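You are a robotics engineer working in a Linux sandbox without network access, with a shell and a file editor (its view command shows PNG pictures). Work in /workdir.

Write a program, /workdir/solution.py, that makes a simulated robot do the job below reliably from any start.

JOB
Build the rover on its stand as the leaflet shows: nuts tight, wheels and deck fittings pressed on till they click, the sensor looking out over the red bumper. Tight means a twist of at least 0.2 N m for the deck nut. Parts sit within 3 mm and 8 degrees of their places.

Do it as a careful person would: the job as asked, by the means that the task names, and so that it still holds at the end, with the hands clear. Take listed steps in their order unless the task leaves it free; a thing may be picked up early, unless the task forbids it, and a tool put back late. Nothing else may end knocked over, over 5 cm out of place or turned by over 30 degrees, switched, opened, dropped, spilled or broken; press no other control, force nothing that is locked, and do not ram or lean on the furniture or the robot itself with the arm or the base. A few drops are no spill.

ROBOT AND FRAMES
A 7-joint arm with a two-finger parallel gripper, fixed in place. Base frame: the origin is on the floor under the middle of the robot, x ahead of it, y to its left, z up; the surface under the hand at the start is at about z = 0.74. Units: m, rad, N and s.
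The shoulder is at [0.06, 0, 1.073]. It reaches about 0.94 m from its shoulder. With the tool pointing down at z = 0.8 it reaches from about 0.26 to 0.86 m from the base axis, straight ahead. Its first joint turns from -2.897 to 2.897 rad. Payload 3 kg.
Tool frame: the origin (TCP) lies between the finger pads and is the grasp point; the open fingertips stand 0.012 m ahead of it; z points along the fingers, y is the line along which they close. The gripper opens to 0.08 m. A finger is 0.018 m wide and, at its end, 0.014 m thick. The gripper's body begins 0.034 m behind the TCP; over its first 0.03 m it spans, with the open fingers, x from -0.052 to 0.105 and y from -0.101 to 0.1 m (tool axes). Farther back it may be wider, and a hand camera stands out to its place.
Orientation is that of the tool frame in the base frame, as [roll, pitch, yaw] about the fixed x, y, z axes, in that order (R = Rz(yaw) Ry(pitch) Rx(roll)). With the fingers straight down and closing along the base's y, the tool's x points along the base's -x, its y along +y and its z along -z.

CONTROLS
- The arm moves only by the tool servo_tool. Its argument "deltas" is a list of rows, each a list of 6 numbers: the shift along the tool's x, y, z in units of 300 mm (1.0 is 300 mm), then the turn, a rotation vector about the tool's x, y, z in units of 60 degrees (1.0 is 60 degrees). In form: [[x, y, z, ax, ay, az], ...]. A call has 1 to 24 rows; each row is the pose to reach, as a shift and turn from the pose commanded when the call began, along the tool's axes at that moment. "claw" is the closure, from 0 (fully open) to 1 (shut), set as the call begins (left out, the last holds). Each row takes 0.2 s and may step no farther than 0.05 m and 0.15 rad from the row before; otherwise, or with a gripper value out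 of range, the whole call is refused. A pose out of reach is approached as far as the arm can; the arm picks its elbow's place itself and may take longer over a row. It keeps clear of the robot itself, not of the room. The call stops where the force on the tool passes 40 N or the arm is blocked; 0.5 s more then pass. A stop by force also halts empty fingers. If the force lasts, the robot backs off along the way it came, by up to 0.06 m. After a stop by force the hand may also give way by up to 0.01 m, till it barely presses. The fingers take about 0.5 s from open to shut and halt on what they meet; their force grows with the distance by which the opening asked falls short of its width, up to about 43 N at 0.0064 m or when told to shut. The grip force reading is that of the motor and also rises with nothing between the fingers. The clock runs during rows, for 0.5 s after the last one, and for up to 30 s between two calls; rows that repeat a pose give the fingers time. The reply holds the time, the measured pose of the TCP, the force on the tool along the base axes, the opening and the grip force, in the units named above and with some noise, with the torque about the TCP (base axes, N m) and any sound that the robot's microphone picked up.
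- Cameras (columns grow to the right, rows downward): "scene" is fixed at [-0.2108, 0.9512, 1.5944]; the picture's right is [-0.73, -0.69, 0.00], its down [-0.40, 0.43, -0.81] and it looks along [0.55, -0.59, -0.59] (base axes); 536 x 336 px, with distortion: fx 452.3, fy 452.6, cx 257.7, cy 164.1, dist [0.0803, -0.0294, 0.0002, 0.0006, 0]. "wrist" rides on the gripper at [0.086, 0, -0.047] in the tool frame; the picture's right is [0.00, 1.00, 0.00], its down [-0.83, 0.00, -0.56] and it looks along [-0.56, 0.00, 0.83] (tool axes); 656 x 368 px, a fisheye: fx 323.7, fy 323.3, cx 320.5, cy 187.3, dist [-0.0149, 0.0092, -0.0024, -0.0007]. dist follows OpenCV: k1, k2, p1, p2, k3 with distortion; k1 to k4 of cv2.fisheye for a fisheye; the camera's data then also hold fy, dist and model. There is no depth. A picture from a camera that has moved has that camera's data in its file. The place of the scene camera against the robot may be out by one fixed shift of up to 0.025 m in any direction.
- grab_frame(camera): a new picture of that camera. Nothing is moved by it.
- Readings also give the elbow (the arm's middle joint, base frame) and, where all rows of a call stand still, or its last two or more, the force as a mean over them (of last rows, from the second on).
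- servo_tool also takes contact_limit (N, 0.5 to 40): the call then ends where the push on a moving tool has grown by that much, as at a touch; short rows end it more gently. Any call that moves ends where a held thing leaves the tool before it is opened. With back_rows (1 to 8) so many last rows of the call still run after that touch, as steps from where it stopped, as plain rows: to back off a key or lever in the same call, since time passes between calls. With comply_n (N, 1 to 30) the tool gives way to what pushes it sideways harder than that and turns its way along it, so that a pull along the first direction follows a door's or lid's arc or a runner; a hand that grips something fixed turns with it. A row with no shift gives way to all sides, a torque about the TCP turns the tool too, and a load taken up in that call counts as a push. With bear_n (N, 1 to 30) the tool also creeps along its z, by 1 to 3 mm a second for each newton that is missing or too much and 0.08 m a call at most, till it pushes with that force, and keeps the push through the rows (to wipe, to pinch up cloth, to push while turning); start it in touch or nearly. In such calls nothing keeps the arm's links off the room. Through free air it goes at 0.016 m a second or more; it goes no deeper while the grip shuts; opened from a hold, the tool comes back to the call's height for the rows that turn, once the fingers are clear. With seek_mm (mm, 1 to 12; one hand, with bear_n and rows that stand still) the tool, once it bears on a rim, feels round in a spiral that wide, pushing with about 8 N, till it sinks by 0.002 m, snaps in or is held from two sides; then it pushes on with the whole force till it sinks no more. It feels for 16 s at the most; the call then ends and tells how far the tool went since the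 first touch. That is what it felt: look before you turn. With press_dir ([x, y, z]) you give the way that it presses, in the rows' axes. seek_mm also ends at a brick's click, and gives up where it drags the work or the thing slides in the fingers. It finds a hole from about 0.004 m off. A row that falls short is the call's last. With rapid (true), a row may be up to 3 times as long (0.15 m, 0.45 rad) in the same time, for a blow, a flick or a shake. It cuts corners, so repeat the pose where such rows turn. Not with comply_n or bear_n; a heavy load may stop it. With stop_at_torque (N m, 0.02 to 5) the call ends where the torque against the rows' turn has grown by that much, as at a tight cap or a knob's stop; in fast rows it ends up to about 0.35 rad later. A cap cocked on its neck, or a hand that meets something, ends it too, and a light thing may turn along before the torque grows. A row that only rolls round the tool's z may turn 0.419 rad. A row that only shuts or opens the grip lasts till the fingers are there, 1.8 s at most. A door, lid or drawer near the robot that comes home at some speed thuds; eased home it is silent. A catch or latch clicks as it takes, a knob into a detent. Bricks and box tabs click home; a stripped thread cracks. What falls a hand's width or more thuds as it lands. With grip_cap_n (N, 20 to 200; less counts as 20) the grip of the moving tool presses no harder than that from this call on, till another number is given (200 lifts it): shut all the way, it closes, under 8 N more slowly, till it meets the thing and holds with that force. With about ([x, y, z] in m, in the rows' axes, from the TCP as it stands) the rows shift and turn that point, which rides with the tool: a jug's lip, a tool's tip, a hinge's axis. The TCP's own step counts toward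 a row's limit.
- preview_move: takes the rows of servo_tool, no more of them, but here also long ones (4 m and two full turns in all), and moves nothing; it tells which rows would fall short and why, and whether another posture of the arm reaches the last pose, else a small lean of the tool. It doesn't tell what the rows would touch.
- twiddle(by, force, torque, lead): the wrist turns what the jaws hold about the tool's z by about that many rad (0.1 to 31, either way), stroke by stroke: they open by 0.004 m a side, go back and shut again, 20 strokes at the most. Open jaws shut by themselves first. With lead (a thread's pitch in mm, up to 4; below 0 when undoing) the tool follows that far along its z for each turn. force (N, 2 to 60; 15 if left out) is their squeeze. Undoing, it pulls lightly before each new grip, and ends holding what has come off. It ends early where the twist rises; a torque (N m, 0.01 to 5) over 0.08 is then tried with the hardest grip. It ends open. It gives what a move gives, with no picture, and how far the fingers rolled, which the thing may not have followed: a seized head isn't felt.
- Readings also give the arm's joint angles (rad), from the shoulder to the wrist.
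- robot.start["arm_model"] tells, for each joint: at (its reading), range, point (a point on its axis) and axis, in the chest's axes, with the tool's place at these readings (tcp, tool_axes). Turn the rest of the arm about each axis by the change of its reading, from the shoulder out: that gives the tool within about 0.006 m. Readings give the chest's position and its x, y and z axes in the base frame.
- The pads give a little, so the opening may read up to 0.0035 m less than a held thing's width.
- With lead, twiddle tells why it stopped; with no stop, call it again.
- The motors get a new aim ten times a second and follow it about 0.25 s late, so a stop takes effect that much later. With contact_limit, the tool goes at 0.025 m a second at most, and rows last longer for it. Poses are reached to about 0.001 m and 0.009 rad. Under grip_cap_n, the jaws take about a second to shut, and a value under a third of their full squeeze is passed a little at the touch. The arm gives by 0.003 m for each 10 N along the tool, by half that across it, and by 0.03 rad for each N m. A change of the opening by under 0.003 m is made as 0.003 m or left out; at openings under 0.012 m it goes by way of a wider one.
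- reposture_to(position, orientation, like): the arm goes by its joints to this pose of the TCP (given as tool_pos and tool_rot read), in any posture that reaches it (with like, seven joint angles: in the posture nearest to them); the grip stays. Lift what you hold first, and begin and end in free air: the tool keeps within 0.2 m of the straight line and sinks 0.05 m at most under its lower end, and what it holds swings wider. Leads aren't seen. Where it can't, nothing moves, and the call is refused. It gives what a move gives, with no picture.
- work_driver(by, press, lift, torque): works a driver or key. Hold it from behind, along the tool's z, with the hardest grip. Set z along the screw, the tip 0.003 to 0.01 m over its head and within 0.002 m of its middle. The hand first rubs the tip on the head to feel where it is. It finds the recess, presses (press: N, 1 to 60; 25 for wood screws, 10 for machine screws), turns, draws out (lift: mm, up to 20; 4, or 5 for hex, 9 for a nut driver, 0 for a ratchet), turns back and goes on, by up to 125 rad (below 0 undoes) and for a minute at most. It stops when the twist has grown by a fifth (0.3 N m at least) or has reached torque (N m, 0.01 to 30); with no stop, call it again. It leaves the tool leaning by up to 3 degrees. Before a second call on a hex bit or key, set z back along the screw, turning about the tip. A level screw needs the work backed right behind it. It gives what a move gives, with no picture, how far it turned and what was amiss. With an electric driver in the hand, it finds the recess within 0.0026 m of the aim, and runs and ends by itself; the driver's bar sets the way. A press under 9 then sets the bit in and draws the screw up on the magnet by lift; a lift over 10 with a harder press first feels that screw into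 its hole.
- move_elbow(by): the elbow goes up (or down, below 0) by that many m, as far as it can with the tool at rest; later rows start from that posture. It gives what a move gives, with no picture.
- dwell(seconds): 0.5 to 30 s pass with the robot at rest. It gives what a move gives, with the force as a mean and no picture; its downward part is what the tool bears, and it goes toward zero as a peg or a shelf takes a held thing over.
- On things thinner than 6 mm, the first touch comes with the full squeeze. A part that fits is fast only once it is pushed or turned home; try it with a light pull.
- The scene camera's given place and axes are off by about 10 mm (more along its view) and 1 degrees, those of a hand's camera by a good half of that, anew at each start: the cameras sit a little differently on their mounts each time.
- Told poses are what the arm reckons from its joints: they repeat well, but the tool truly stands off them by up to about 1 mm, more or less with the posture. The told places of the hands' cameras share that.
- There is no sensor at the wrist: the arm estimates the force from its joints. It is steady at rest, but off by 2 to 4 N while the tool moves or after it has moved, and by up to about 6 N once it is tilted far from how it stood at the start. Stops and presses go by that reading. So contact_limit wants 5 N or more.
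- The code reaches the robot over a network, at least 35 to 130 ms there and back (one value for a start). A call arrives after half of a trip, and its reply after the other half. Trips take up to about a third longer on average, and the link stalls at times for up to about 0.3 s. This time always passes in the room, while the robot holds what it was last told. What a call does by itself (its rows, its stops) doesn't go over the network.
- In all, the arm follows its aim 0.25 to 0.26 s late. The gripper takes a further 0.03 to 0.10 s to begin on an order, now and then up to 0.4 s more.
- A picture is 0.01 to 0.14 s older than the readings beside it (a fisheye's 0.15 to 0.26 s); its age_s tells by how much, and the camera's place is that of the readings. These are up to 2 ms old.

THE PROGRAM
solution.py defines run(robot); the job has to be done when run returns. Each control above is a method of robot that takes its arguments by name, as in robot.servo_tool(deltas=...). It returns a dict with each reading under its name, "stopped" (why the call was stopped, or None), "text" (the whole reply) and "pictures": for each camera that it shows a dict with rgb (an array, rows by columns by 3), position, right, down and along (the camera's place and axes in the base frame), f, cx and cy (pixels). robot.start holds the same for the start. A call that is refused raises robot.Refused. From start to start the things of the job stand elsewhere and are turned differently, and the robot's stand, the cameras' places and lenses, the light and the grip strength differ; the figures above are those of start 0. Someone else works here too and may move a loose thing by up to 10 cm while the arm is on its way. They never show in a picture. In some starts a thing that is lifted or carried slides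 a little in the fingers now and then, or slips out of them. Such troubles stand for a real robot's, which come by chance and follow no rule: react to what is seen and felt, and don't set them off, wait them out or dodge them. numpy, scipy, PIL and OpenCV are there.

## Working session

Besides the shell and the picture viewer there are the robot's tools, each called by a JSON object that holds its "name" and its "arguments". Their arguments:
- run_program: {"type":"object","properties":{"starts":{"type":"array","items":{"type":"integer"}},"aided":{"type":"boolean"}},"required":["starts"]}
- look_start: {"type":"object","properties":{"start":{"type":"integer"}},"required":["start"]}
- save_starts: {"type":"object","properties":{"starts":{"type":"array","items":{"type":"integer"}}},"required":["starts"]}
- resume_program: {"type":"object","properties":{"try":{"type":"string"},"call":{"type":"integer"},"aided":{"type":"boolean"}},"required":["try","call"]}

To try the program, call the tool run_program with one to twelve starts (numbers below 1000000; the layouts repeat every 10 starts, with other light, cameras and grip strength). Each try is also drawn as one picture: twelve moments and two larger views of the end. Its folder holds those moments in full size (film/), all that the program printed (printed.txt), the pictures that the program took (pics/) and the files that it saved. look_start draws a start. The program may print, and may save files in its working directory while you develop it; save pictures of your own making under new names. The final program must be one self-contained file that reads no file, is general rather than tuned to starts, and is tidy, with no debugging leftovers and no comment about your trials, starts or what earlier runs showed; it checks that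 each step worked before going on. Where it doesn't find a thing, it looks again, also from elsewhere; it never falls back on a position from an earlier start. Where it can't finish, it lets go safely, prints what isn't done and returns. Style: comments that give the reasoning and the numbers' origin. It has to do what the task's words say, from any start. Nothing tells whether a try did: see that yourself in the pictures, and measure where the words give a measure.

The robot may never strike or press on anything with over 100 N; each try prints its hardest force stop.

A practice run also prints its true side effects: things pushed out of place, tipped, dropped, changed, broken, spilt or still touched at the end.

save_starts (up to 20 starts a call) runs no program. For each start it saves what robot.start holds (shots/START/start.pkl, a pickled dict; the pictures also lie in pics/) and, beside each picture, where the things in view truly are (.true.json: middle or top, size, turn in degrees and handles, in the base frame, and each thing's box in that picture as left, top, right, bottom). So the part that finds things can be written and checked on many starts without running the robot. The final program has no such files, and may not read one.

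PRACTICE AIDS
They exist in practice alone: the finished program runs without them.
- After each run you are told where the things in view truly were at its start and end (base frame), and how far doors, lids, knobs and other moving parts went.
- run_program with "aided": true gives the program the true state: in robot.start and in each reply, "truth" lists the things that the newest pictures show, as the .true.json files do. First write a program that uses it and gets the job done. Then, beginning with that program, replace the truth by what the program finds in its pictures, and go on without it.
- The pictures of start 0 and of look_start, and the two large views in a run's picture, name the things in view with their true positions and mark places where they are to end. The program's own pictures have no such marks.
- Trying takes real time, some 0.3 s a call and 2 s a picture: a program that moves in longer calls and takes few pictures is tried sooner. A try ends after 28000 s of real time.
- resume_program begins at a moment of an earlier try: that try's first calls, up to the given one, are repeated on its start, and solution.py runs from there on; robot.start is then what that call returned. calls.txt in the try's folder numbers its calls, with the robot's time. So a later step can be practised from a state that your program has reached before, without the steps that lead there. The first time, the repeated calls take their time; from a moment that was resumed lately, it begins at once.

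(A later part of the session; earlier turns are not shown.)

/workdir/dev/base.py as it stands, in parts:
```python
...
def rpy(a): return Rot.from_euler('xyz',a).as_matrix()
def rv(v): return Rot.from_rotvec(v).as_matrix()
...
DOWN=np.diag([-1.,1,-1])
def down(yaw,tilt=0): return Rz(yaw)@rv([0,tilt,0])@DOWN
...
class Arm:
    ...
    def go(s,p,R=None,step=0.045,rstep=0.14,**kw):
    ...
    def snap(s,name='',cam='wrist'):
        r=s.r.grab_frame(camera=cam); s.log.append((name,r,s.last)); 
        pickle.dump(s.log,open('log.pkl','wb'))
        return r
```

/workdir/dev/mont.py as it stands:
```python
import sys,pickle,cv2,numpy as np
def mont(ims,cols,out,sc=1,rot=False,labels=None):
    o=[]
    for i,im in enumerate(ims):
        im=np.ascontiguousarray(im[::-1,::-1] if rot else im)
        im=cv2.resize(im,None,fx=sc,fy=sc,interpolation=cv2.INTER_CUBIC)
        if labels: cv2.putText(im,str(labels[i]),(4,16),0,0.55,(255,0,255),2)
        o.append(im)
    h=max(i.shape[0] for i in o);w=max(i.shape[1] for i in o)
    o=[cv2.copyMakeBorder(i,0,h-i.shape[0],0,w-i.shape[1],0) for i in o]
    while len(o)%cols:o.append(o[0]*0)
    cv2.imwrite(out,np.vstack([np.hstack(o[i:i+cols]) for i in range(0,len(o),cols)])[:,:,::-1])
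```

View /workdir/v/a.png

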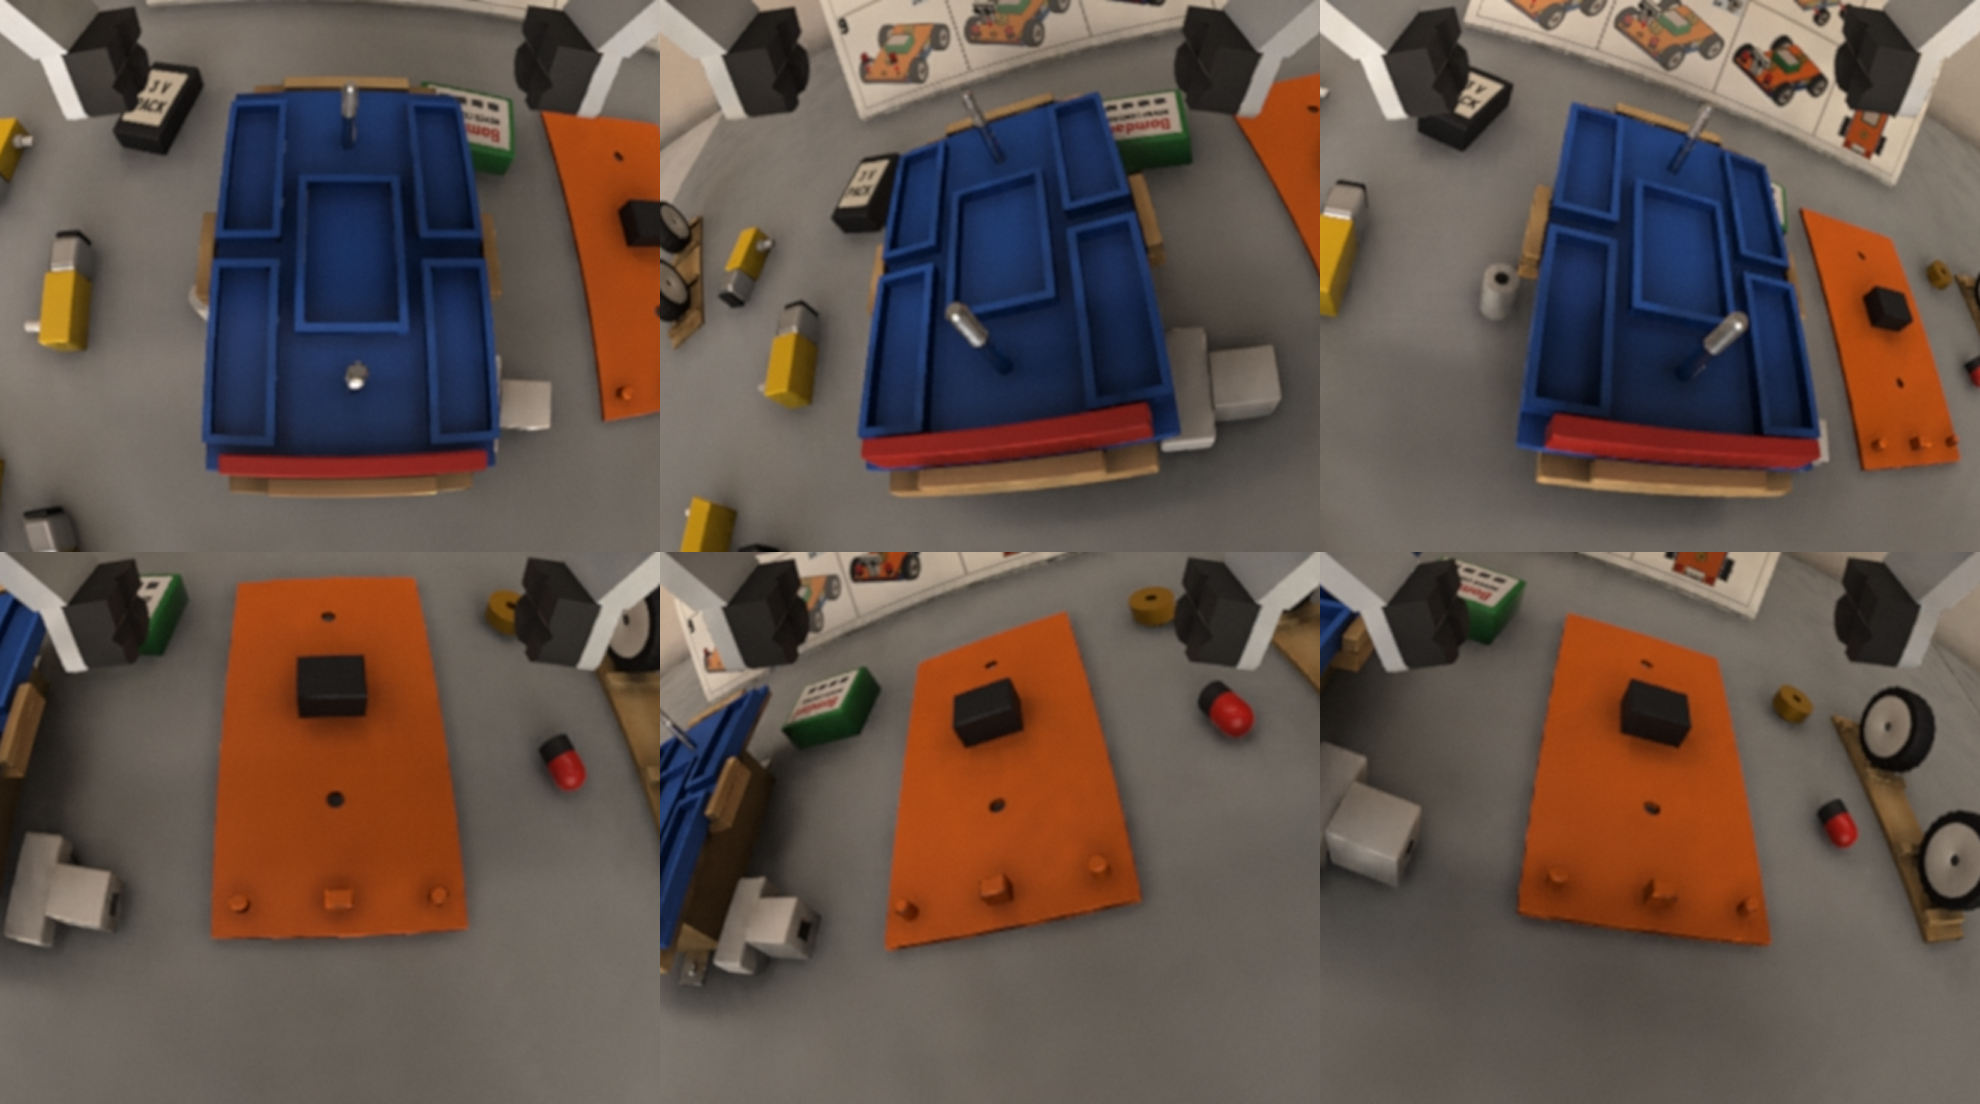

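View /workdir/v/b.png

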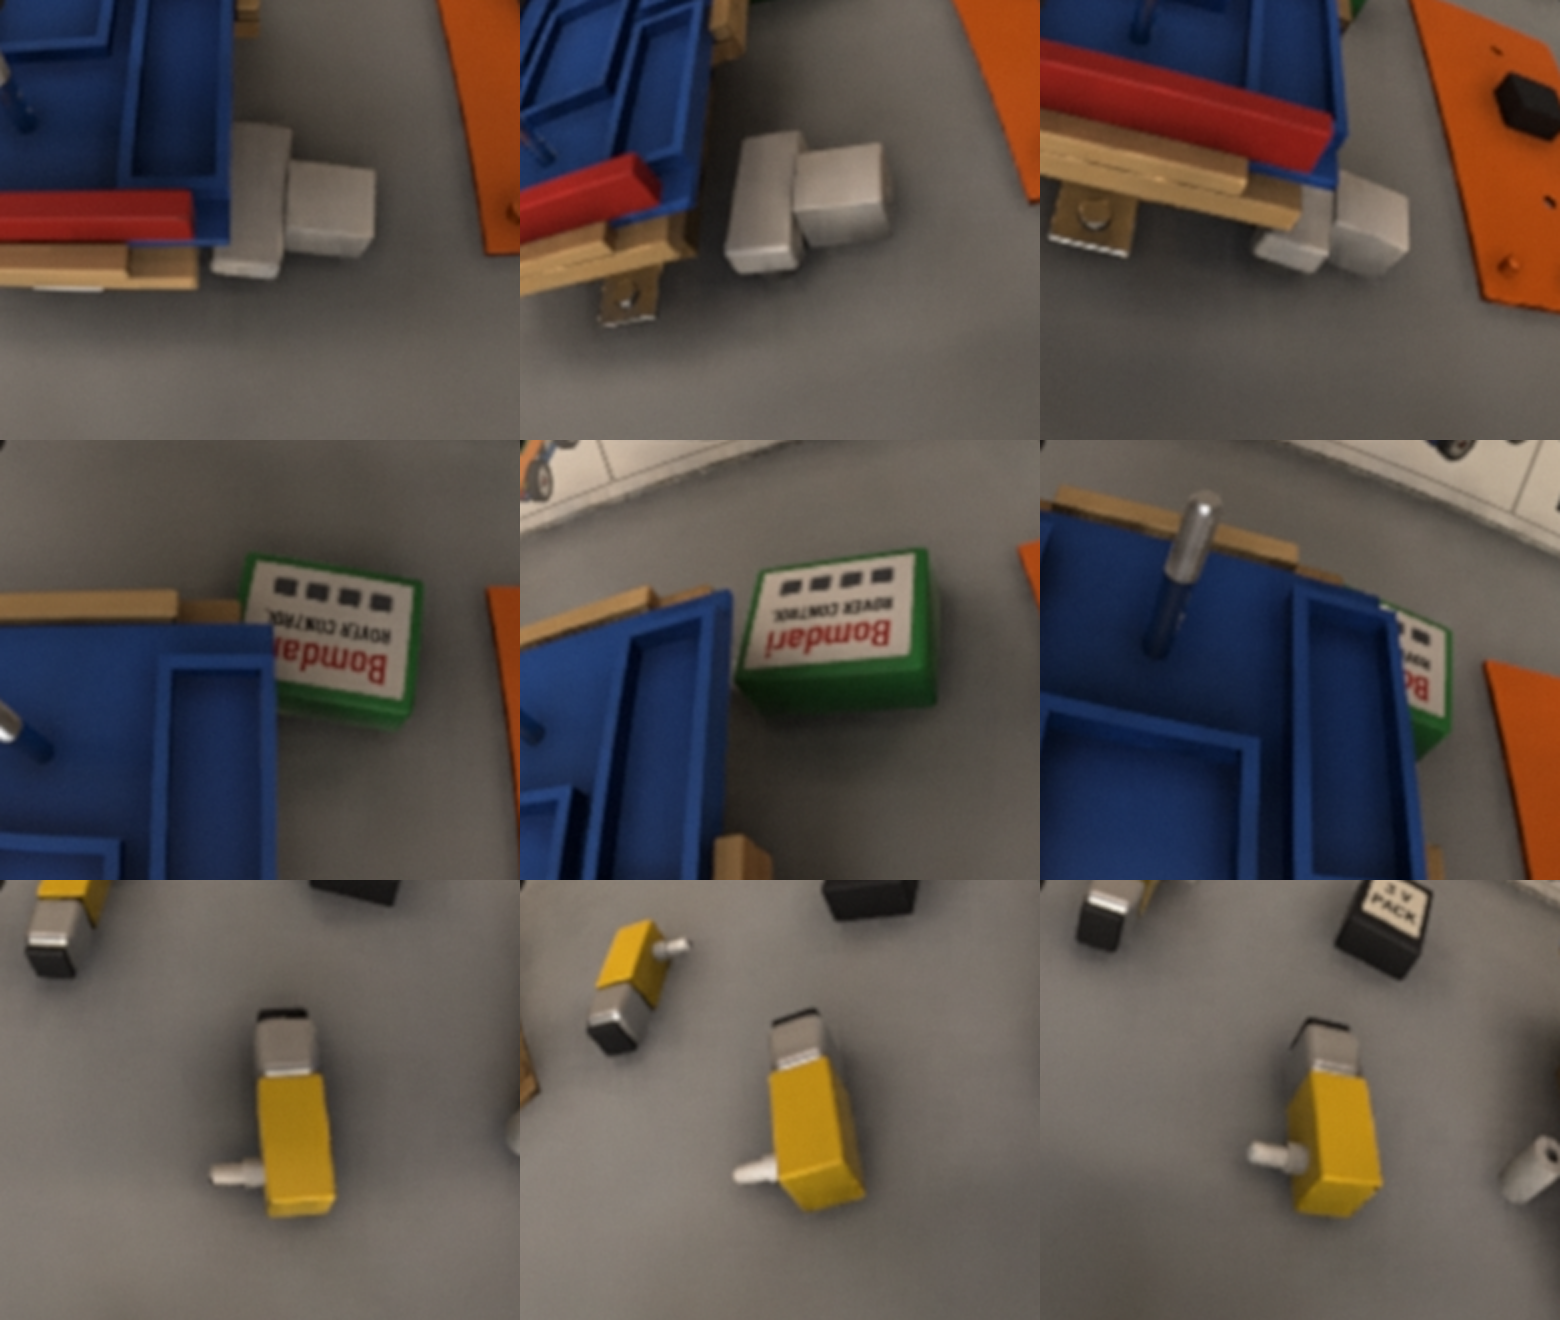

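View /workdir/v/c.png

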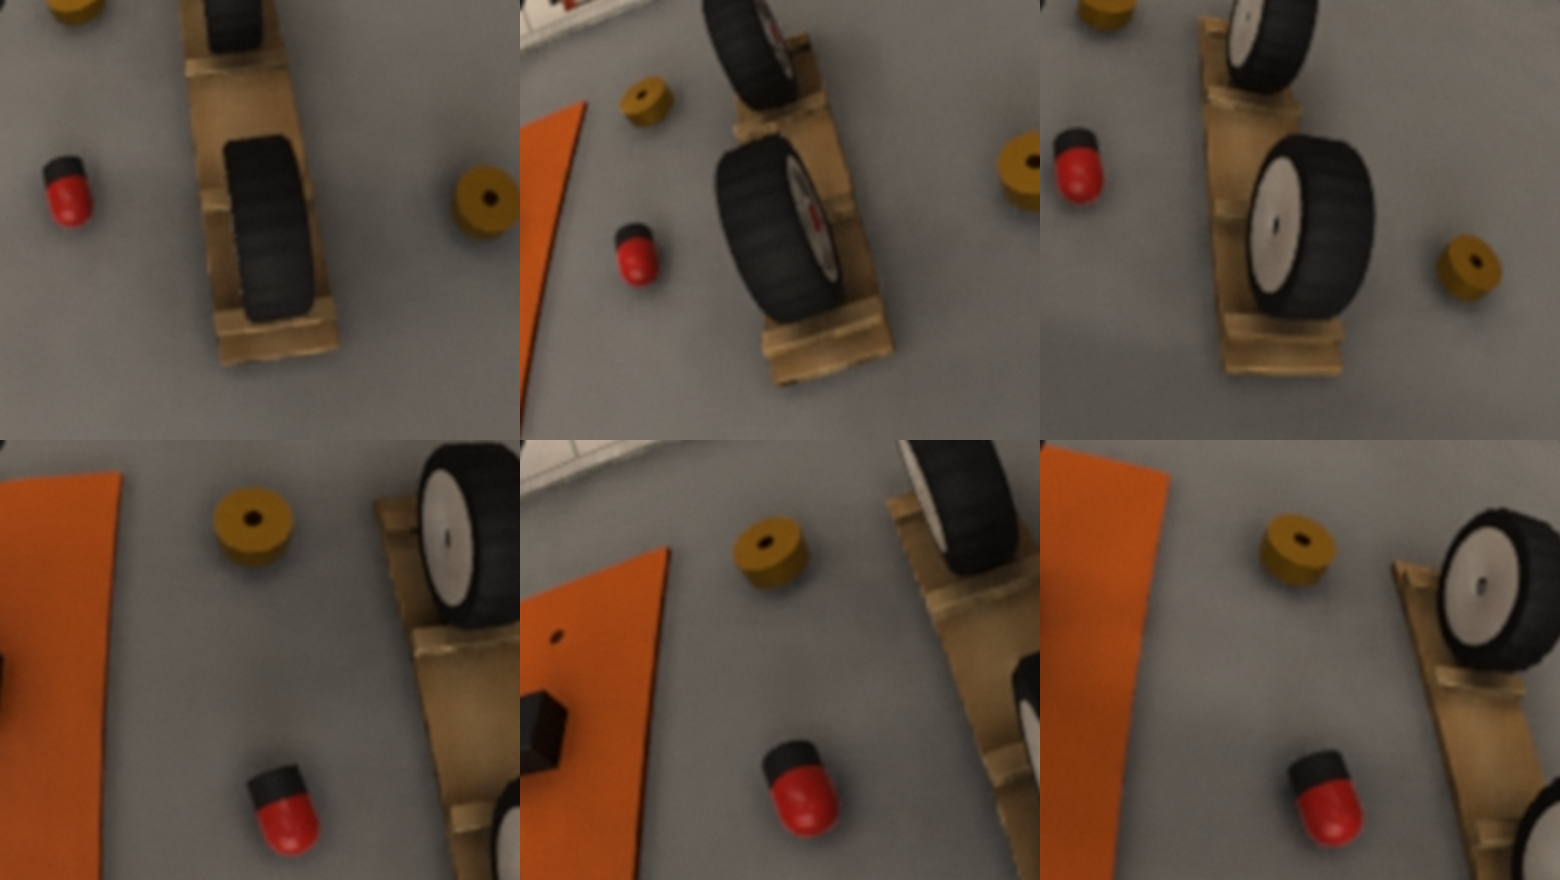

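{"name": "save_starts", "arguments": {"starts": [20,21,22,23,24,25,26,27,28,29,30,31,32,33,34,35,36,37,38,39]}}

```text
shots/20: start.pkl, pics/000_scene.true.json, pics/000_wrist.true.json
shots/21: start.pkl, pics/000_scene.true.json, pics/000_wrist.true.json
shots/22: start.pkl, pics/000_scene.true.json, pics/000_wrist.true.json
shots/23: start.pkl, pics/000_scene.true.json, pics/000_wrist.true.json
shots/24: start.pkl, pics/000_scene.true.json, pics/000_wrist.true.json
shots/25: start.pkl, pics/000_scene.true.json, pics/000_wrist.true.json
shots/26: start.pkl, pics/000_scene.true.json, pics/000_wrist.true.json
shots/27: start.pkl, pics/000_scene.true.json, pics/000_wrist.true.json
shots/28: start.pkl, pics/000_scene.true.json, pics/000_wrist.true.json
shots/29: start.pkl, pics/000_scene.true.json, pics/000_wrist.true.json
shots/30: start.pkl, pics/000_scene.true.json, pics/000_wrist.true.json
shots/31: start.pkl, pics/000_scene.true.json, pics/000_wrist.true.json
shots/32: start.pkl, pics/000_scene.true.json, pics/000_wrist.true.json
shots/33: start.pkl, pics/000_scene.true.json, pics/000_wrist.true.json
shots/34: start.pkl, pics/000_scene.true.json, pics/000_wrist.true.json
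shots/35: start.pkl, pics/000_scene.true.json, pics/000_wrist.true.json
shots/36: start.pkl, pics/000_scene.true.json, pics/000_wrist.true.json
shots/37: start.pkl, pics/000_scene.true.json, pics/000_wrist.true.json
shots/38: start.pkl, pics/000_scene.true.json, pics/000_wrist.true.json
shots/39: start.pkl, pics/000_scene.true.json, pics/000_wrist.true.json
```

```bash
cd /workdir; python3 -c "
import sys; sys.path.insert(0,'dev')
from mont import *
D=[pickle.load(open(f'shots/{s}/start.pkl','rb')) for s in range(40)]
mont([d['pictures']['wrist']['rgb'] for d in D],5,'v/a.png',0.6,True,list(range(40)))
for s,d in enumerate(D[:14]):
    w=d['pictures']['wrist']; print(s,w['f'],w['fy'],w['cx'],w['cy'],w['dist'],w['rgb'].shape,d['pictures']['scene']['rgb'].shape,d['pictures']['scene']['f'])
"; pip list 2>/dev/null | head -40; which gcc g++
```

```text
0 323.7 323.3 320.5 187.3 [-0.0149  0.0092 -0.0024 -0.0007] (368, 656, 3) (336, 536, 3) 452.3
1 323.7 323.3 320.5 187.3 [-0.0149  0.0092 -0.0024 -0.0007] (368, 656, 3) (336, 536, 3) 338.3
2 323.7 323.3 320.5 187.3 [-0.0149  0.0092 -0.0024 -0.0007] (368, 656, 3) (336, 536, 3) 292.5
3 323.7 323.3 320.5 187.3 [-0.0149  0.0092 -0.0024 -0.0007] (368, 656, 3) (336, 536, 3) 350.7
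4 323.7 323.3 320.5 187.3 [-0.0149  0.0092 -0.0024 -0.0007] (368, 656, 3) (336, 536, 3) 452.3
5 323.7 323.3 320.5 187.3 [-0.0149  0.0092 -0.0024 -0.0007] (368, 656, 3) (336, 536, 3) 452.3
6 323.7 323.3 320.5 187.3 [-0.0149  0.0092 -0.0024 -0.0007] (368, 656, 3) (336, 536, 3) 339.9
7 323.7 323.3 320.5 187.3 [-0.0149  0.0092 -0.0024 -0.0007] (368, 656, 3) (336, 536, 3) 289.4
8 323.7 323.3 320.5 187.3 [-0.0149  0.0092 -0.0024 -0.0007] (368, 656, 3) (336, 536, 3) 452.3
9 323.7 323.3 320.5 187.3 [-0.0149  0.0092 -0.0024 -0.0007] (368, 656, 3) (336, 536, 3) 444.1
10 323.7 323.3 320.5 187.3 [-0.0149  0.0092 -0.0024 -0.0007] (368, 656, 3) (336, 536, 3) 396.4
11 323.7 323.3 320.5 187.3 [-0.0149  0.0092 -0.0024 -0.0007] (368, 656, 3) (336, 536, 3) 365.6
12 323.7 323.3 320.5 187.3 [-0.0149  0.0092 -0.0024 -0.0007] (368, 656, 3) (336, 536, 3) 452.3
13 323.7 323.3 320.5 187.3 [-0.0149  0.0092 -0.0024 -0.0007] (368, 656, 3) (336, 536, 3) 452.3which: no gcc in (/usr/local/sbin:/usr/local/bin:/usr/sbin:/usr/bin:/sbin:/bin)
which: no g++ in (/usr/local/sbin:/usr/local/bin:/usr/sbin:/usr/bin:/sbin:/bin)
```

View /workdir/v/a.png

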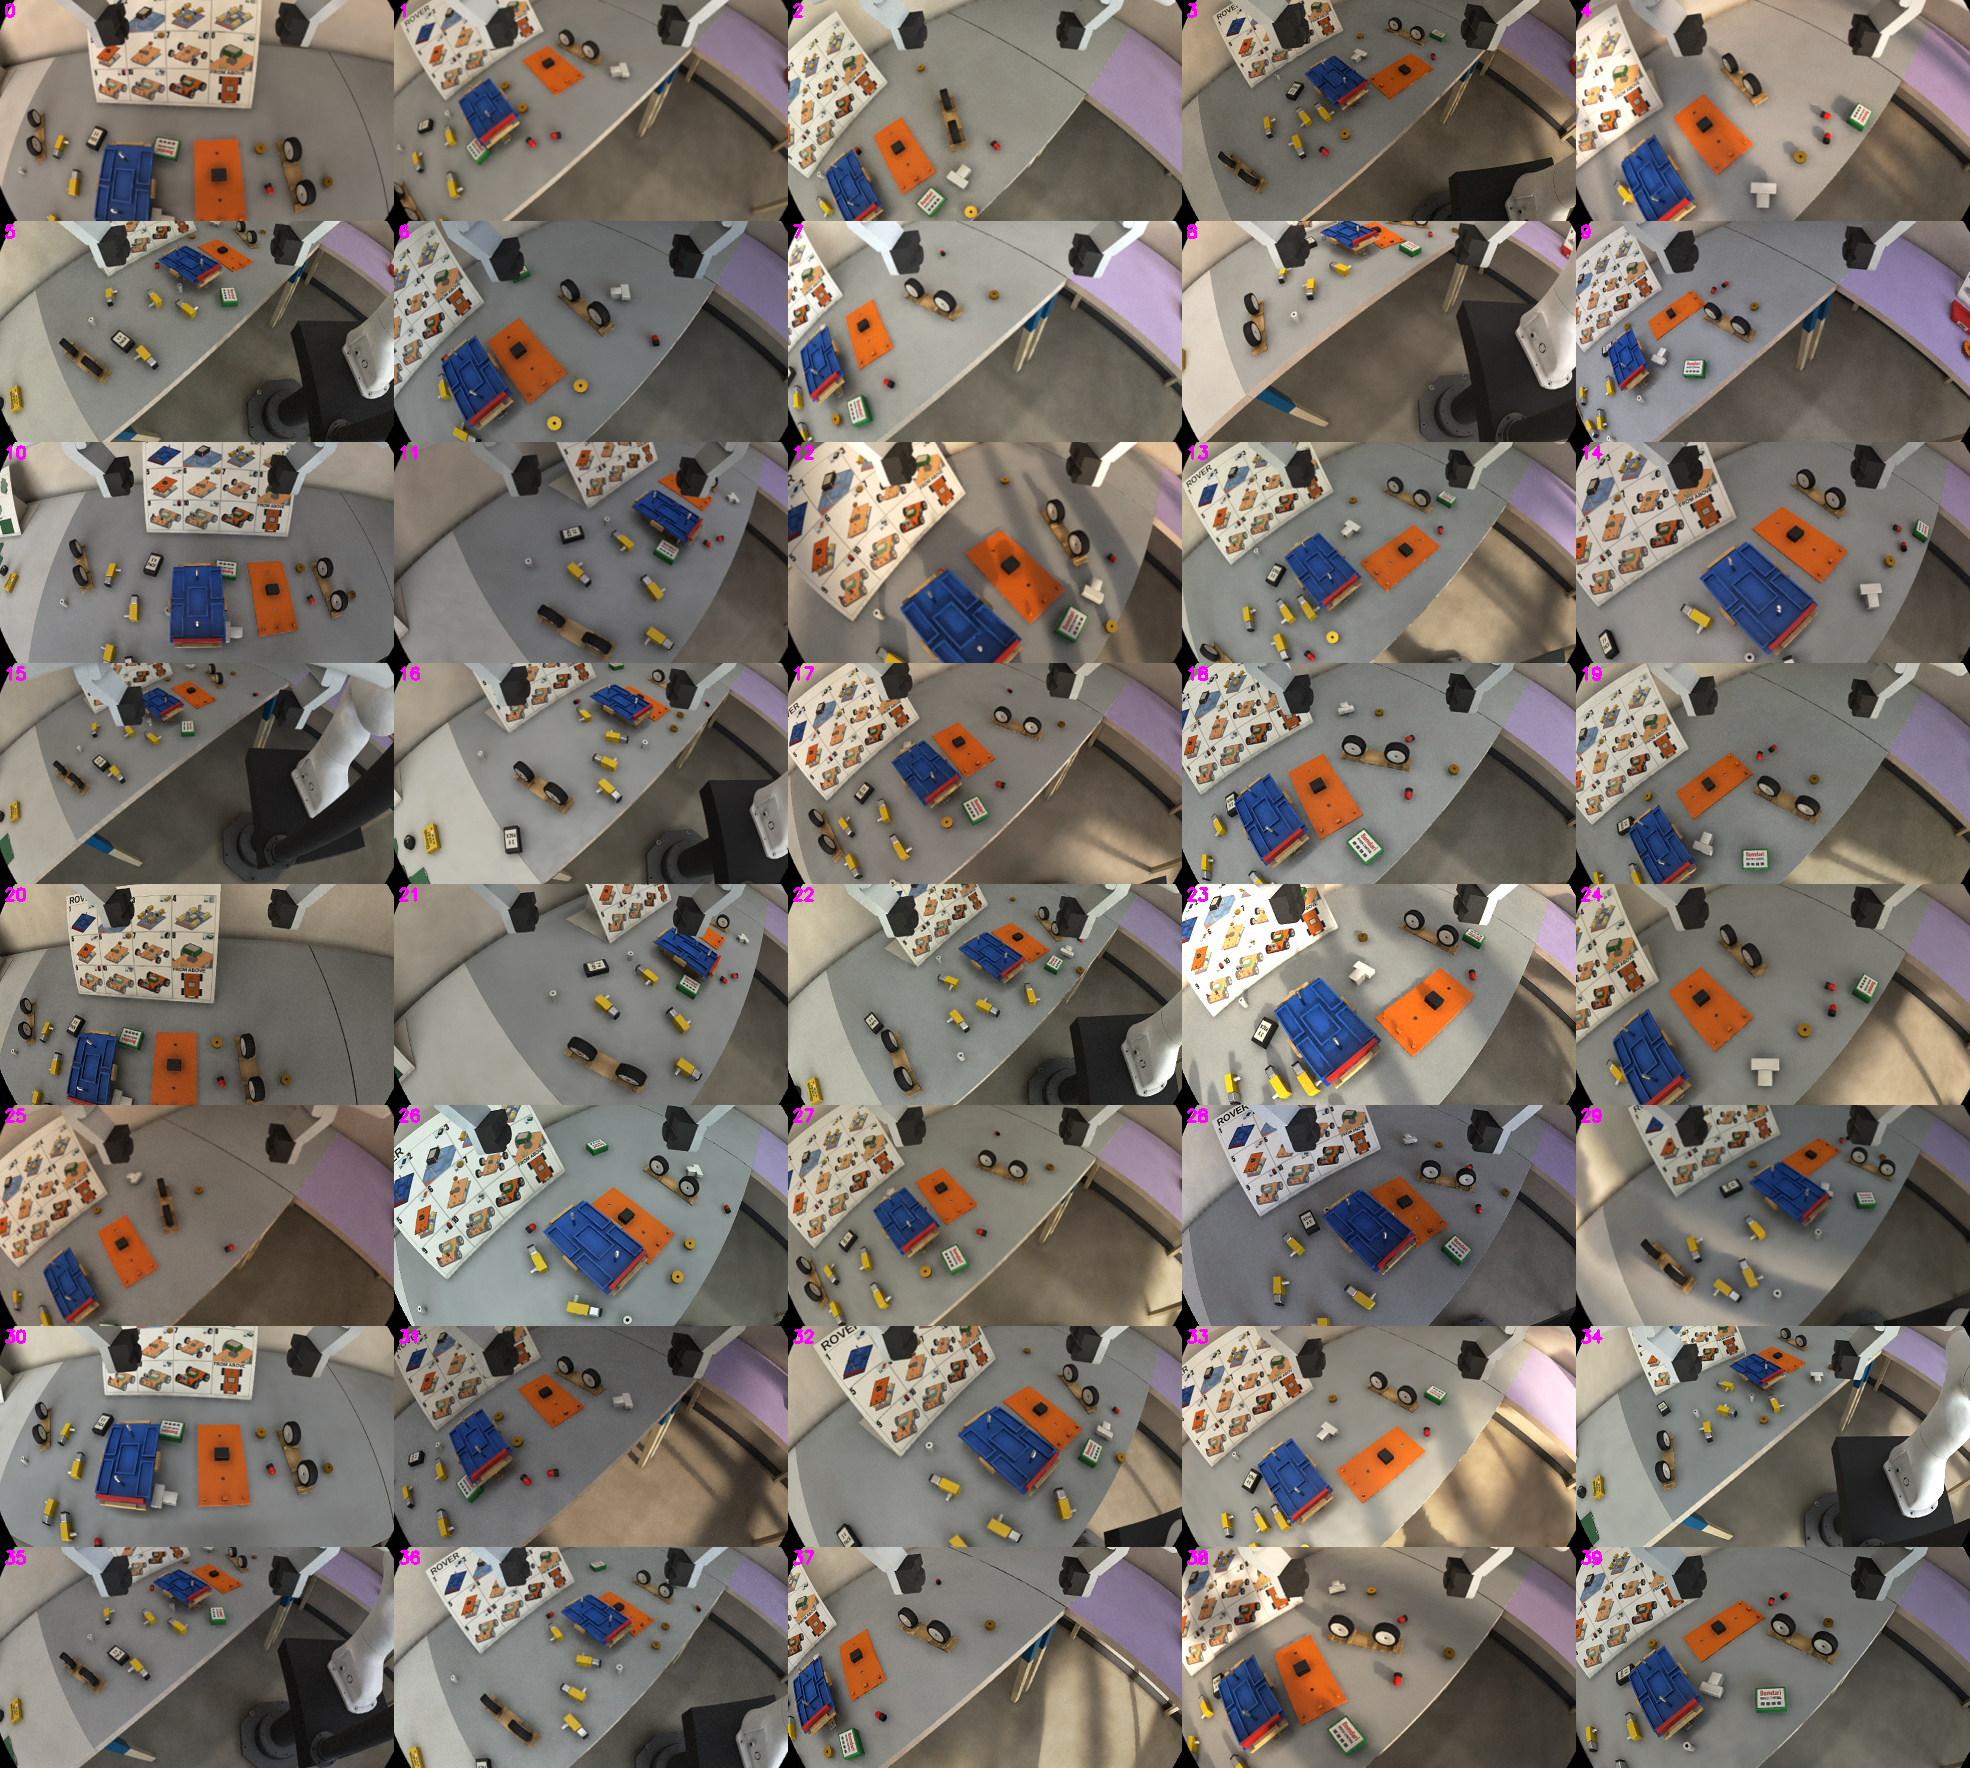

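```bash
cd /workdir; cat > dev/e2.py <<'EOF'
def run(robot):
    a=Arm(robot)
    t=time.time()
    P=np.array([0.50,-0.42,0.95])
    a.go([0.47,0,1.05],DOWN); a.go(P+[0,0,0.05],down(-0.7))
    for c in [0.25,0.5,0.75,1.0]:
        a.go(a.p,claw=c); r=a.go(a.p,claw=c); print(c,r['grip_width'],r['grasp_force']); a.snap('claw')
    print(r['text'])
    def touch(R,name,z0):
        a.go(P,R); a.go([P[0],P[1],z0])
        r=a.go([P[0],P[1],0.735],contact_limit=6,step=0.02)
        print(name,'z %.4f'%(r['tool_pos'][2]-0.74),r['force'],r['wrist_torque'],np.round(r['joint angles'],2),np.round(np.degrees(Rot.from_matrix(R.T@rpy(r['tool_rot'])).as_rotvec()),1), r['clock'])
        if name in('y0','y-60','y45'): print(r['text']); a.snap(name,'scene')
        a.go(P,R)
    # tilt>0: camera on the low side
    for d in [0,15,25,30,35,45,60]:
        touch(down(-0.7)@rv([0,-np.radians(d),0]),'y%d'%d,0.765+max(0,0.115*np.sin(np.radians(d))-0.034*np.cos(np.radians(d))))
    for d in [15,25,35,50]:
        touch(down(-0.7)@rv([np.radians(d),0,0]),'x%d'%d,0.765+max(0,0.115*np.sin(np.radians(d))-0.034*np.cos(np.radians(d))))
    for d in [-15,-30,-45,-52,-60,-70,-80]:
        touch(down(-0.7)@rv([0,-np.radians(d),0]),'y%d'%d,0.77 if d>-50 else 0.82)
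    print(time.time()-t,a.last['text'])
EOF
cat dev/base.py dev/e2.py > solution.py
```

```text
(no output)
```

{"name": "run_program", "arguments": {"starts": [0]}}

```text
start 0: the program ran to its end; ended at 138 s after 89 calls; force stops 2, the hardest at 40 N; side effects: none; picture: runs/005_start0/film.png
truly, at the start (base frame, m): power pack middle [0.572, 0.292, 0.749], turned -106.0 degrees; drive motor middle [0.453, 0.334, 0.751], turned 4.0 degrees; drive motor middle [0.331, 0.385, 0.751], turned 172.0 degrees; drive motor middle [0.312, 0.313, 0.751], turned 19.0 degrees; drive motor middle [0.537, 0.397, 0.751], turned 173.0 degrees; rover deck middle [0.481, -0.001, 0.75], turned -89.0 degrees; spacer middle [0.448, 0.245, 0.751], turned -12.0 degrees; spacer middle [0.448, 0.537, 0.751], turned -49.0 degrees; rover wheel middle [0.524, 0.487, 0.773], turned 30.0 degrees; rover wheel middle [0.434, -0.176, 0.773], turned 8.0 degrees; rover wheel middle [0.61, 0.537, 0.773], turned 30.0 degrees; rover wheel middle [0.533, -0.163, 0.773], turned 8.0 degrees; deck nut middle [0.549, -0.097, 0.747], turned -8.0 degrees; beacon light middle [0.29, 0.238, 0.748], turned 14.0 degrees; deck nut middle [0.451, -0.256, 0.747], turned -37.0 degrees; beacon light middle [0.456, -0.106, 0.748], turned -161.0 degrees
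truly, at the end (base frame, m): power pack middle [0.572, 0.292, 0.749], turned -106.0 degrees; drive motor middle [0.453, 0.334, 0.751], turned 4.0 degrees; drive motor middle [0.331, 0.385, 0.751], turned 172.0 degrees; drive motor middle [0.312, 0.313, 0.751], turned 19.0 degrees; drive motor middle [0.537, 0.397, 0.751], turned 173.0 degrees; rover deck middle [0.481, -0.001, 0.75], turned -89.0 degrees; spacer middle [0.448, 0.245, 0.751], turned -12.0 degrees; spacer middle [0.448, 0.537, 0.751], turned -49.0 degrees; rover wheel middle [0.524, 0.487, 0.773], turned 30.0 degrees; rover wheel middle [0.434, -0.176, 0.773], turned 8.0 degrees; rover wheel middle [0.61, 0.537, 0.773], turned 30.0 degrees; rover wheel middle [0.533, -0.163, 0.773], turned 8.0 degrees; deck nut middle [0.549, -0.097, 0.747], turned -8.0 degrees; beacon light middle [0.29, 0.238, 0.748], turned 14.0 degrees; deck nut middle [0.451, -0.256, 0.747], turned -37.0 degrees; beacon light middle [0.456, -0.106, 0.748], turned -161.0 degrees
.1, -0.24, 0.38] [-1.3   0.26  0.54  2.47  0.02 -0.58 -0.16] [-0.   1.2  0. ] 49.7
x15 z 0.3224 [-0.6, -1.5, 2.6] [0.09, -0.23, 0.4] [-0.84  0.58  0.03  1.56 -1.46 -0.1   1.38] [-14.4 -58.2   7.2] 56.7
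x25 z 0.3229 [-1.2, -1.8, -1.9] [-0.14, -0.15, 0.45] [-0.44  0.57 -0.41  1.6  -1.35 -0.04  1.48] [-14.4 -56.2  16.9] 67.9
x35 z 0.3228 [-1.9, -2.9, 0.1] [-0.02, -0.22, 0.42] [-0.36  0.55 -0.43  1.61 -1.36  0.19  1.52] [-14.3 -52.3  26.5] 76.9
x50 z 0.3223 [-1.9, -1.9, -0.2] [-0.25, -0.32, 0.45] [-0.3   0.56 -0.38  1.58 -1.34  0.55  1.54] [-14.3 -43.9  39.1] 85.2
y-15 z 0.3212 [2.3, -2.0, -0.6] [-0.13, -0.22, 0.27] [ 1.77 -0.68 -2.34  1.66 -0.37  0.26 -0.04] [-11.3 -58.2 -11.8] 93.2
y-30 z 0.3224 [-1.0, -2.9, -0.4] [0.22, -0.32, 0.36] [ 1.76 -0.77 -2.24  1.45 -0.48  0.7   0.01] [ -8.3 -58.2 -14.3] 100.6
y-45 z 0.3227 [-1.2, -2.6, 1.0] [0.28, -0.41, 0.11] [ 1.89 -0.91 -2.2   1.1  -0.56  1.18  0.  ] [ -4.2 -58.3 -16.2] 108.1
y-52 z 0.3226 [0.2, -1.5, 1.0] [0.1, -0.22, 0.24] [ 2.04 -1.02 -2.22  0.8  -0.6   1.44 -0.04] [ -2.1 -58.2 -16.4] 116.0
y-60 z 0.3374 [-0.6, 0.0, 1.7] [0.03, -0.16, -0.01] [ 2.23 -1.12 -2.3   0.42 -0.61  1.76 -0.12] [  0.1 -58.3 -16.3] 124.1
clock: 124.1
tool_pos: [0.6537, -0.4846, 1.0774]
tool_rot: [3.006, -0.007, 2.679]
force: [-0.6, 0.0, 1.7]
wrist_torque: [0.03, -0.16, -0.01]
grip_width: 0.0
grasp_force: 0.1
joint angles: [2.227, -1.115, -2.3, 0.417, -0.609, 1.756, -0.119]
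elbow: [0.297, -0.2061, 1.163]
out of reach, approached as far as the arm can: row 4 (row 4: the arm is stretched; short by 0.012 m and 0.0 rad)
joints allow a turn about the tool's z of: [2.269, -3.491]
chest position: [0.0001, 0.0001, 1.0731]
chest axes: [[1.0, 0.0, 0.0], [0.0, 1.0, 0.0], [0.0, 0.0, 1.0]]
stops so far: 2, the hardest at 40 N
y-70 z 0.3664 [0.2, -1.1, -0.9] [0.09, -0.18, -0.02] [ 2.21 -1.   -2.44  0.49 -0.47  1.94 -0.14] [  3.1 -58.4 -16.2] 130.5
y-80 z 0.3979 [-1.8, -0.5, 1.8] [-0.13, -0.34, -0.03] [ 2.2  -0.99 -2.33  0.42 -0.59  2.21 -0.16] [  5.6 -58.6 -15.5] 136.5
112.79995155334473 clock: 138.4
tool_pos: [0.38, -0.3743, 1.2455]
tool_rot: [2.997, -0.345, 2.731]
force: [-0.8, -0.8, 0.1]
wrist_torque: [0.03, -0.21, -0.03]
grip_width: 0.0
grasp_force: 0.0
joint angles: [1.239, -0.147, -2.0, 1.489, -0.113, 1.965, -0.328]
elbow: [0.105, -0.1, 1.381]
joints allow a turn about the tool's z of: [2.443, -4.189]
chest position: [0.0, 0.0001, 1.0731]
chest axes: [[1.0, 0.0, 0.0001], [0.0, 1.0, 0.0], [-0.0001, 0.0, 1.0]]
stops so far: 2, the hardest at 40 N
```

```bash
cd /workdir; head -c 4500 runs/005_start0/printed.txt; python3 -c "
import sys; sys.path.insert(0,'dev')
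from mont import *
L=pickle.load(open('runs/005_start0/log.pkl','rb'))
ims=[list(l[1]['pictures'].values())[0]['rgb'] for l in L]
mont(ims[:6],2,'v/a.png',1.3)
"
```

```text
0.25 0.06 0.0
0.5 0.04 0.1
0.75 0.02 0.1
1.0 0.0 33.1
clock: 10.6
tool_pos: [0.5007, -0.4197, 0.9996]
tool_rot: [3.14, 0.0, 2.447]
force: [-2.9, -1.5, 1.3]
mean force: [-2.75, -1.54, 1.23]
wrist_torque: [-0.03, -0.33, 0.0]
grip_width: 0.0
grasp_force: 33.1
joint angles: [-0.37, 0.274, -0.419, 1.927, 0.134, 0.969, -0.155]
elbow: [0.1949, -0.088, 1.3569]
joints allow a turn about the tool's z of: [2.618, -3.491]
chest position: [0.0001, 0.0001, 1.0731]
chest axes: [[1.0, 0.0, 0.0], [0.0, 1.0, 0.0], [0.0, 0.0, 1.0]]
STOP stopped in row 2: the force on the tool passed its limit at 40 N (the readings are from after the stop); the commanded pose is now the measured one
y0 z 0.0128 [-1.6, -2.9, 0.0] [0.35, -0.35, -0.12] [-0.49  0.73 -0.26  1.94  0.35  0.52 -0.3 ] [-0.1  0.  -0.2] 14.6
clock: 14.6
tool_pos: [0.5008, -0.4187, 0.7528]
tool_rot: [3.14, 0.0, 2.445]
force: [-1.6, -2.9, 0.0]
wrist_torque: [0.35, -0.35, -0.12]
grip_width: 0.0
grasp_force: 0.0
joint angles: [-0.49, 0.73, -0.258, 1.939, 0.354, 0.517, -0.298]
elbow: [0.2882, -0.146, 1.255]
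joints allow a turn about the tool's z of: [2.793, -4.189]
chest position: [0.0, 0.0002, 1.0731]
chest axes: [[1.0, 0.0, 0.0001], [0.0, 1.0, -0.0001], [-0.0001, 0.0001, 1.0]]
stops so far: 1, the hardest at 40 N
stopped in row 2: the force on the tool passed its limit at 40 N (the readings are from after the stop); the commanded pose is now the measured one
STOP stopped in row 2: the force on the tool passed its limit at 40 N (the readings are from after the stop); the commanded pose is now the measured one
y15 z 0.0141 [1.2, -2.6, 1.4] [0.26, -0.05, 0.11] [-0.61  0.69 -0.1   2.09  0.5   0.12 -0.46] [-0.1  0.4 -0.2] 20.0
STOP stopped in row 3: the force on the tool changed by as much as was asked; the commanded pose now lies on the row's line, as far along as the tool got
y25 z 0.0148 [-0.7, -2.0, 2.6] [0.3, -0.06, 0.2] [-0.84  0.72  0.18  2.15  0.58 -0.19 -0.63] [0.1 0.1 0.1] 25.9
STOP stopped in row 3: the force on the tool changed by as much as was asked; the commanded pose now lies on the row's line, as far along as the tool got
y30 z 0.0156 [0.8, -2.9, -0.2] [0.15, -0.1, 0.28] [-1.01  0.78  0.36  2.16  0.58 -0.35 -0.72] [ 0.  -0.  -0.1] 32.1
STOP stopped in row 4: the force on the tool changed by as much as was asked; the commanded pose now lies on the row's line, as far along as the tool got
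y35 z 0.0151 [0.1, -0.8, 0.2] [0.02, -0.21, 0.21] [-1.21  0.88  0.57  2.16  0.58 -0.52 -0.87] [-0.  -0.1  0.1] 38.9
y45 z 0.1041 [-1.0, -1.8, 1.5] [0.07, -0.06, 0.26] [-0.95  0.6   0.18  2.35  0.01 -0.57 -0.15] [-0.1  0.5 -0. ] 44.4
clock: 44.4
tool_pos: [0.5008, -0.421, 0.8441]
tool_rot: [3.14, 0.777, 2.442]
force: [-1.0, -1.8, 1.5]
wrist_torque: [0.07, -0.06, 0.26]
grip_width: 0.0
grasp_force: 0.0
joint angles: [-0.953, 0.597, 0.185, 2.351, 0.007, -0.569, -0.148]
elbow: [0.214, -0.191, 1.2889]
out of reach, approached as far as the arm can: row 1 (row 1: joint 6 at its end (1 is at the shoulder); short by 0.013 m and 0.0 rad)
joints allow a turn about the tool's z of: [2.269, -3.84]
chest position: [0.0001, 0.0001, 1.0731]
chest axes: [[1.0, 0.0, 0.0], [0.0, 1.0, 0.0], [0.0, 0.0, 1.0]]
stops so far: 2, the hardest at 40 N
y60 z 0.2788 [-0.4, -2.3, -0.1] [0.1, -0.24, 0.38] [-1.3   0.26  0.54  2.47  0.02 -0.58 -0.16] [-0.   1.2  0. ] 49.7
x15 z 0.3224 [-0.6, -1.5, 2.6] [0.09, -0.23, 0.4] [-0.84  0.58  0.03  1.56 -1.46 -0.1   1.38] [-14.4 -58.2   7.2] 56.7
x25 z 0.3229 [-1.2, -1.8, -1.9] [-0.14, -0.15, 0.45] [-0.44  0.57 -0.41  1.6  -1.35 -0.04  1.48] [-14.4 -56.2  16.9] 67.9
x35 z 0.3228 [-1.9, -2.9, 0.1] [-0.02, -0.22, 0.42] [-0.36  0.55 -0.43  1.61 -1.36  0.19  1.52] [-14.3 -52.3  26.5] 76.9
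x50 z 0.3223 [-1.9, -1.9, -0.2] [-0.25, -0.32, 0.45] [-0.3   0.56 -0.38  1.58 -1.34  0.55  1.54] [-14.3 -43.9  39.1] 85.2
y-15 z 0.3212 [2.3, -2.0, -0.6] [-0.13, -0.22, 0.27] [ 1.77 -0.68 -2.34  1.66 -0.37  0.26 -0.04] [-11.3 -58.2 -11.8] 93.2
y-30 z 0.3224 [-1.0, -2.9, -0.4] [0.22, -0.32, 0.36] [ 1.76 -0.77 -2.24  1.45 -0.48  0.7   0.01] [ -8.3 -58.2 -14.3] 100.6
y-45 z 0.3227 [-1.2, -2.6, 1.0] [0.28, -0.41, 0.11] [ 1.89 -0.91 -2.2   1.1  -0.56  1.18  0.  ] [ -4.2 -58.3 -16.2] 108.1
y-52 z 0.3226 [0.2, -1.5, 1.0] [0.1, -0.22, 0.24] [ 2.04 -1.02 -2.22  0.8  -0.6   1.44 -0.04] [ -2.1 -58.2 -16.4] 116.0
y-60 z 0.3374 [-0.6, 0.0, 1.7] [0.03, -0.16, -0.01] [ 2.23 -1.12 -2.3   0.42 -0.61  1.76 -0.12] [  0.1 -58.3 -16.3] 124.1
clock: 124.1
tool_pos: [0.6537, -0.4846, 1.0774]
tool_rot: [3.006, -0.007, 2.679
```

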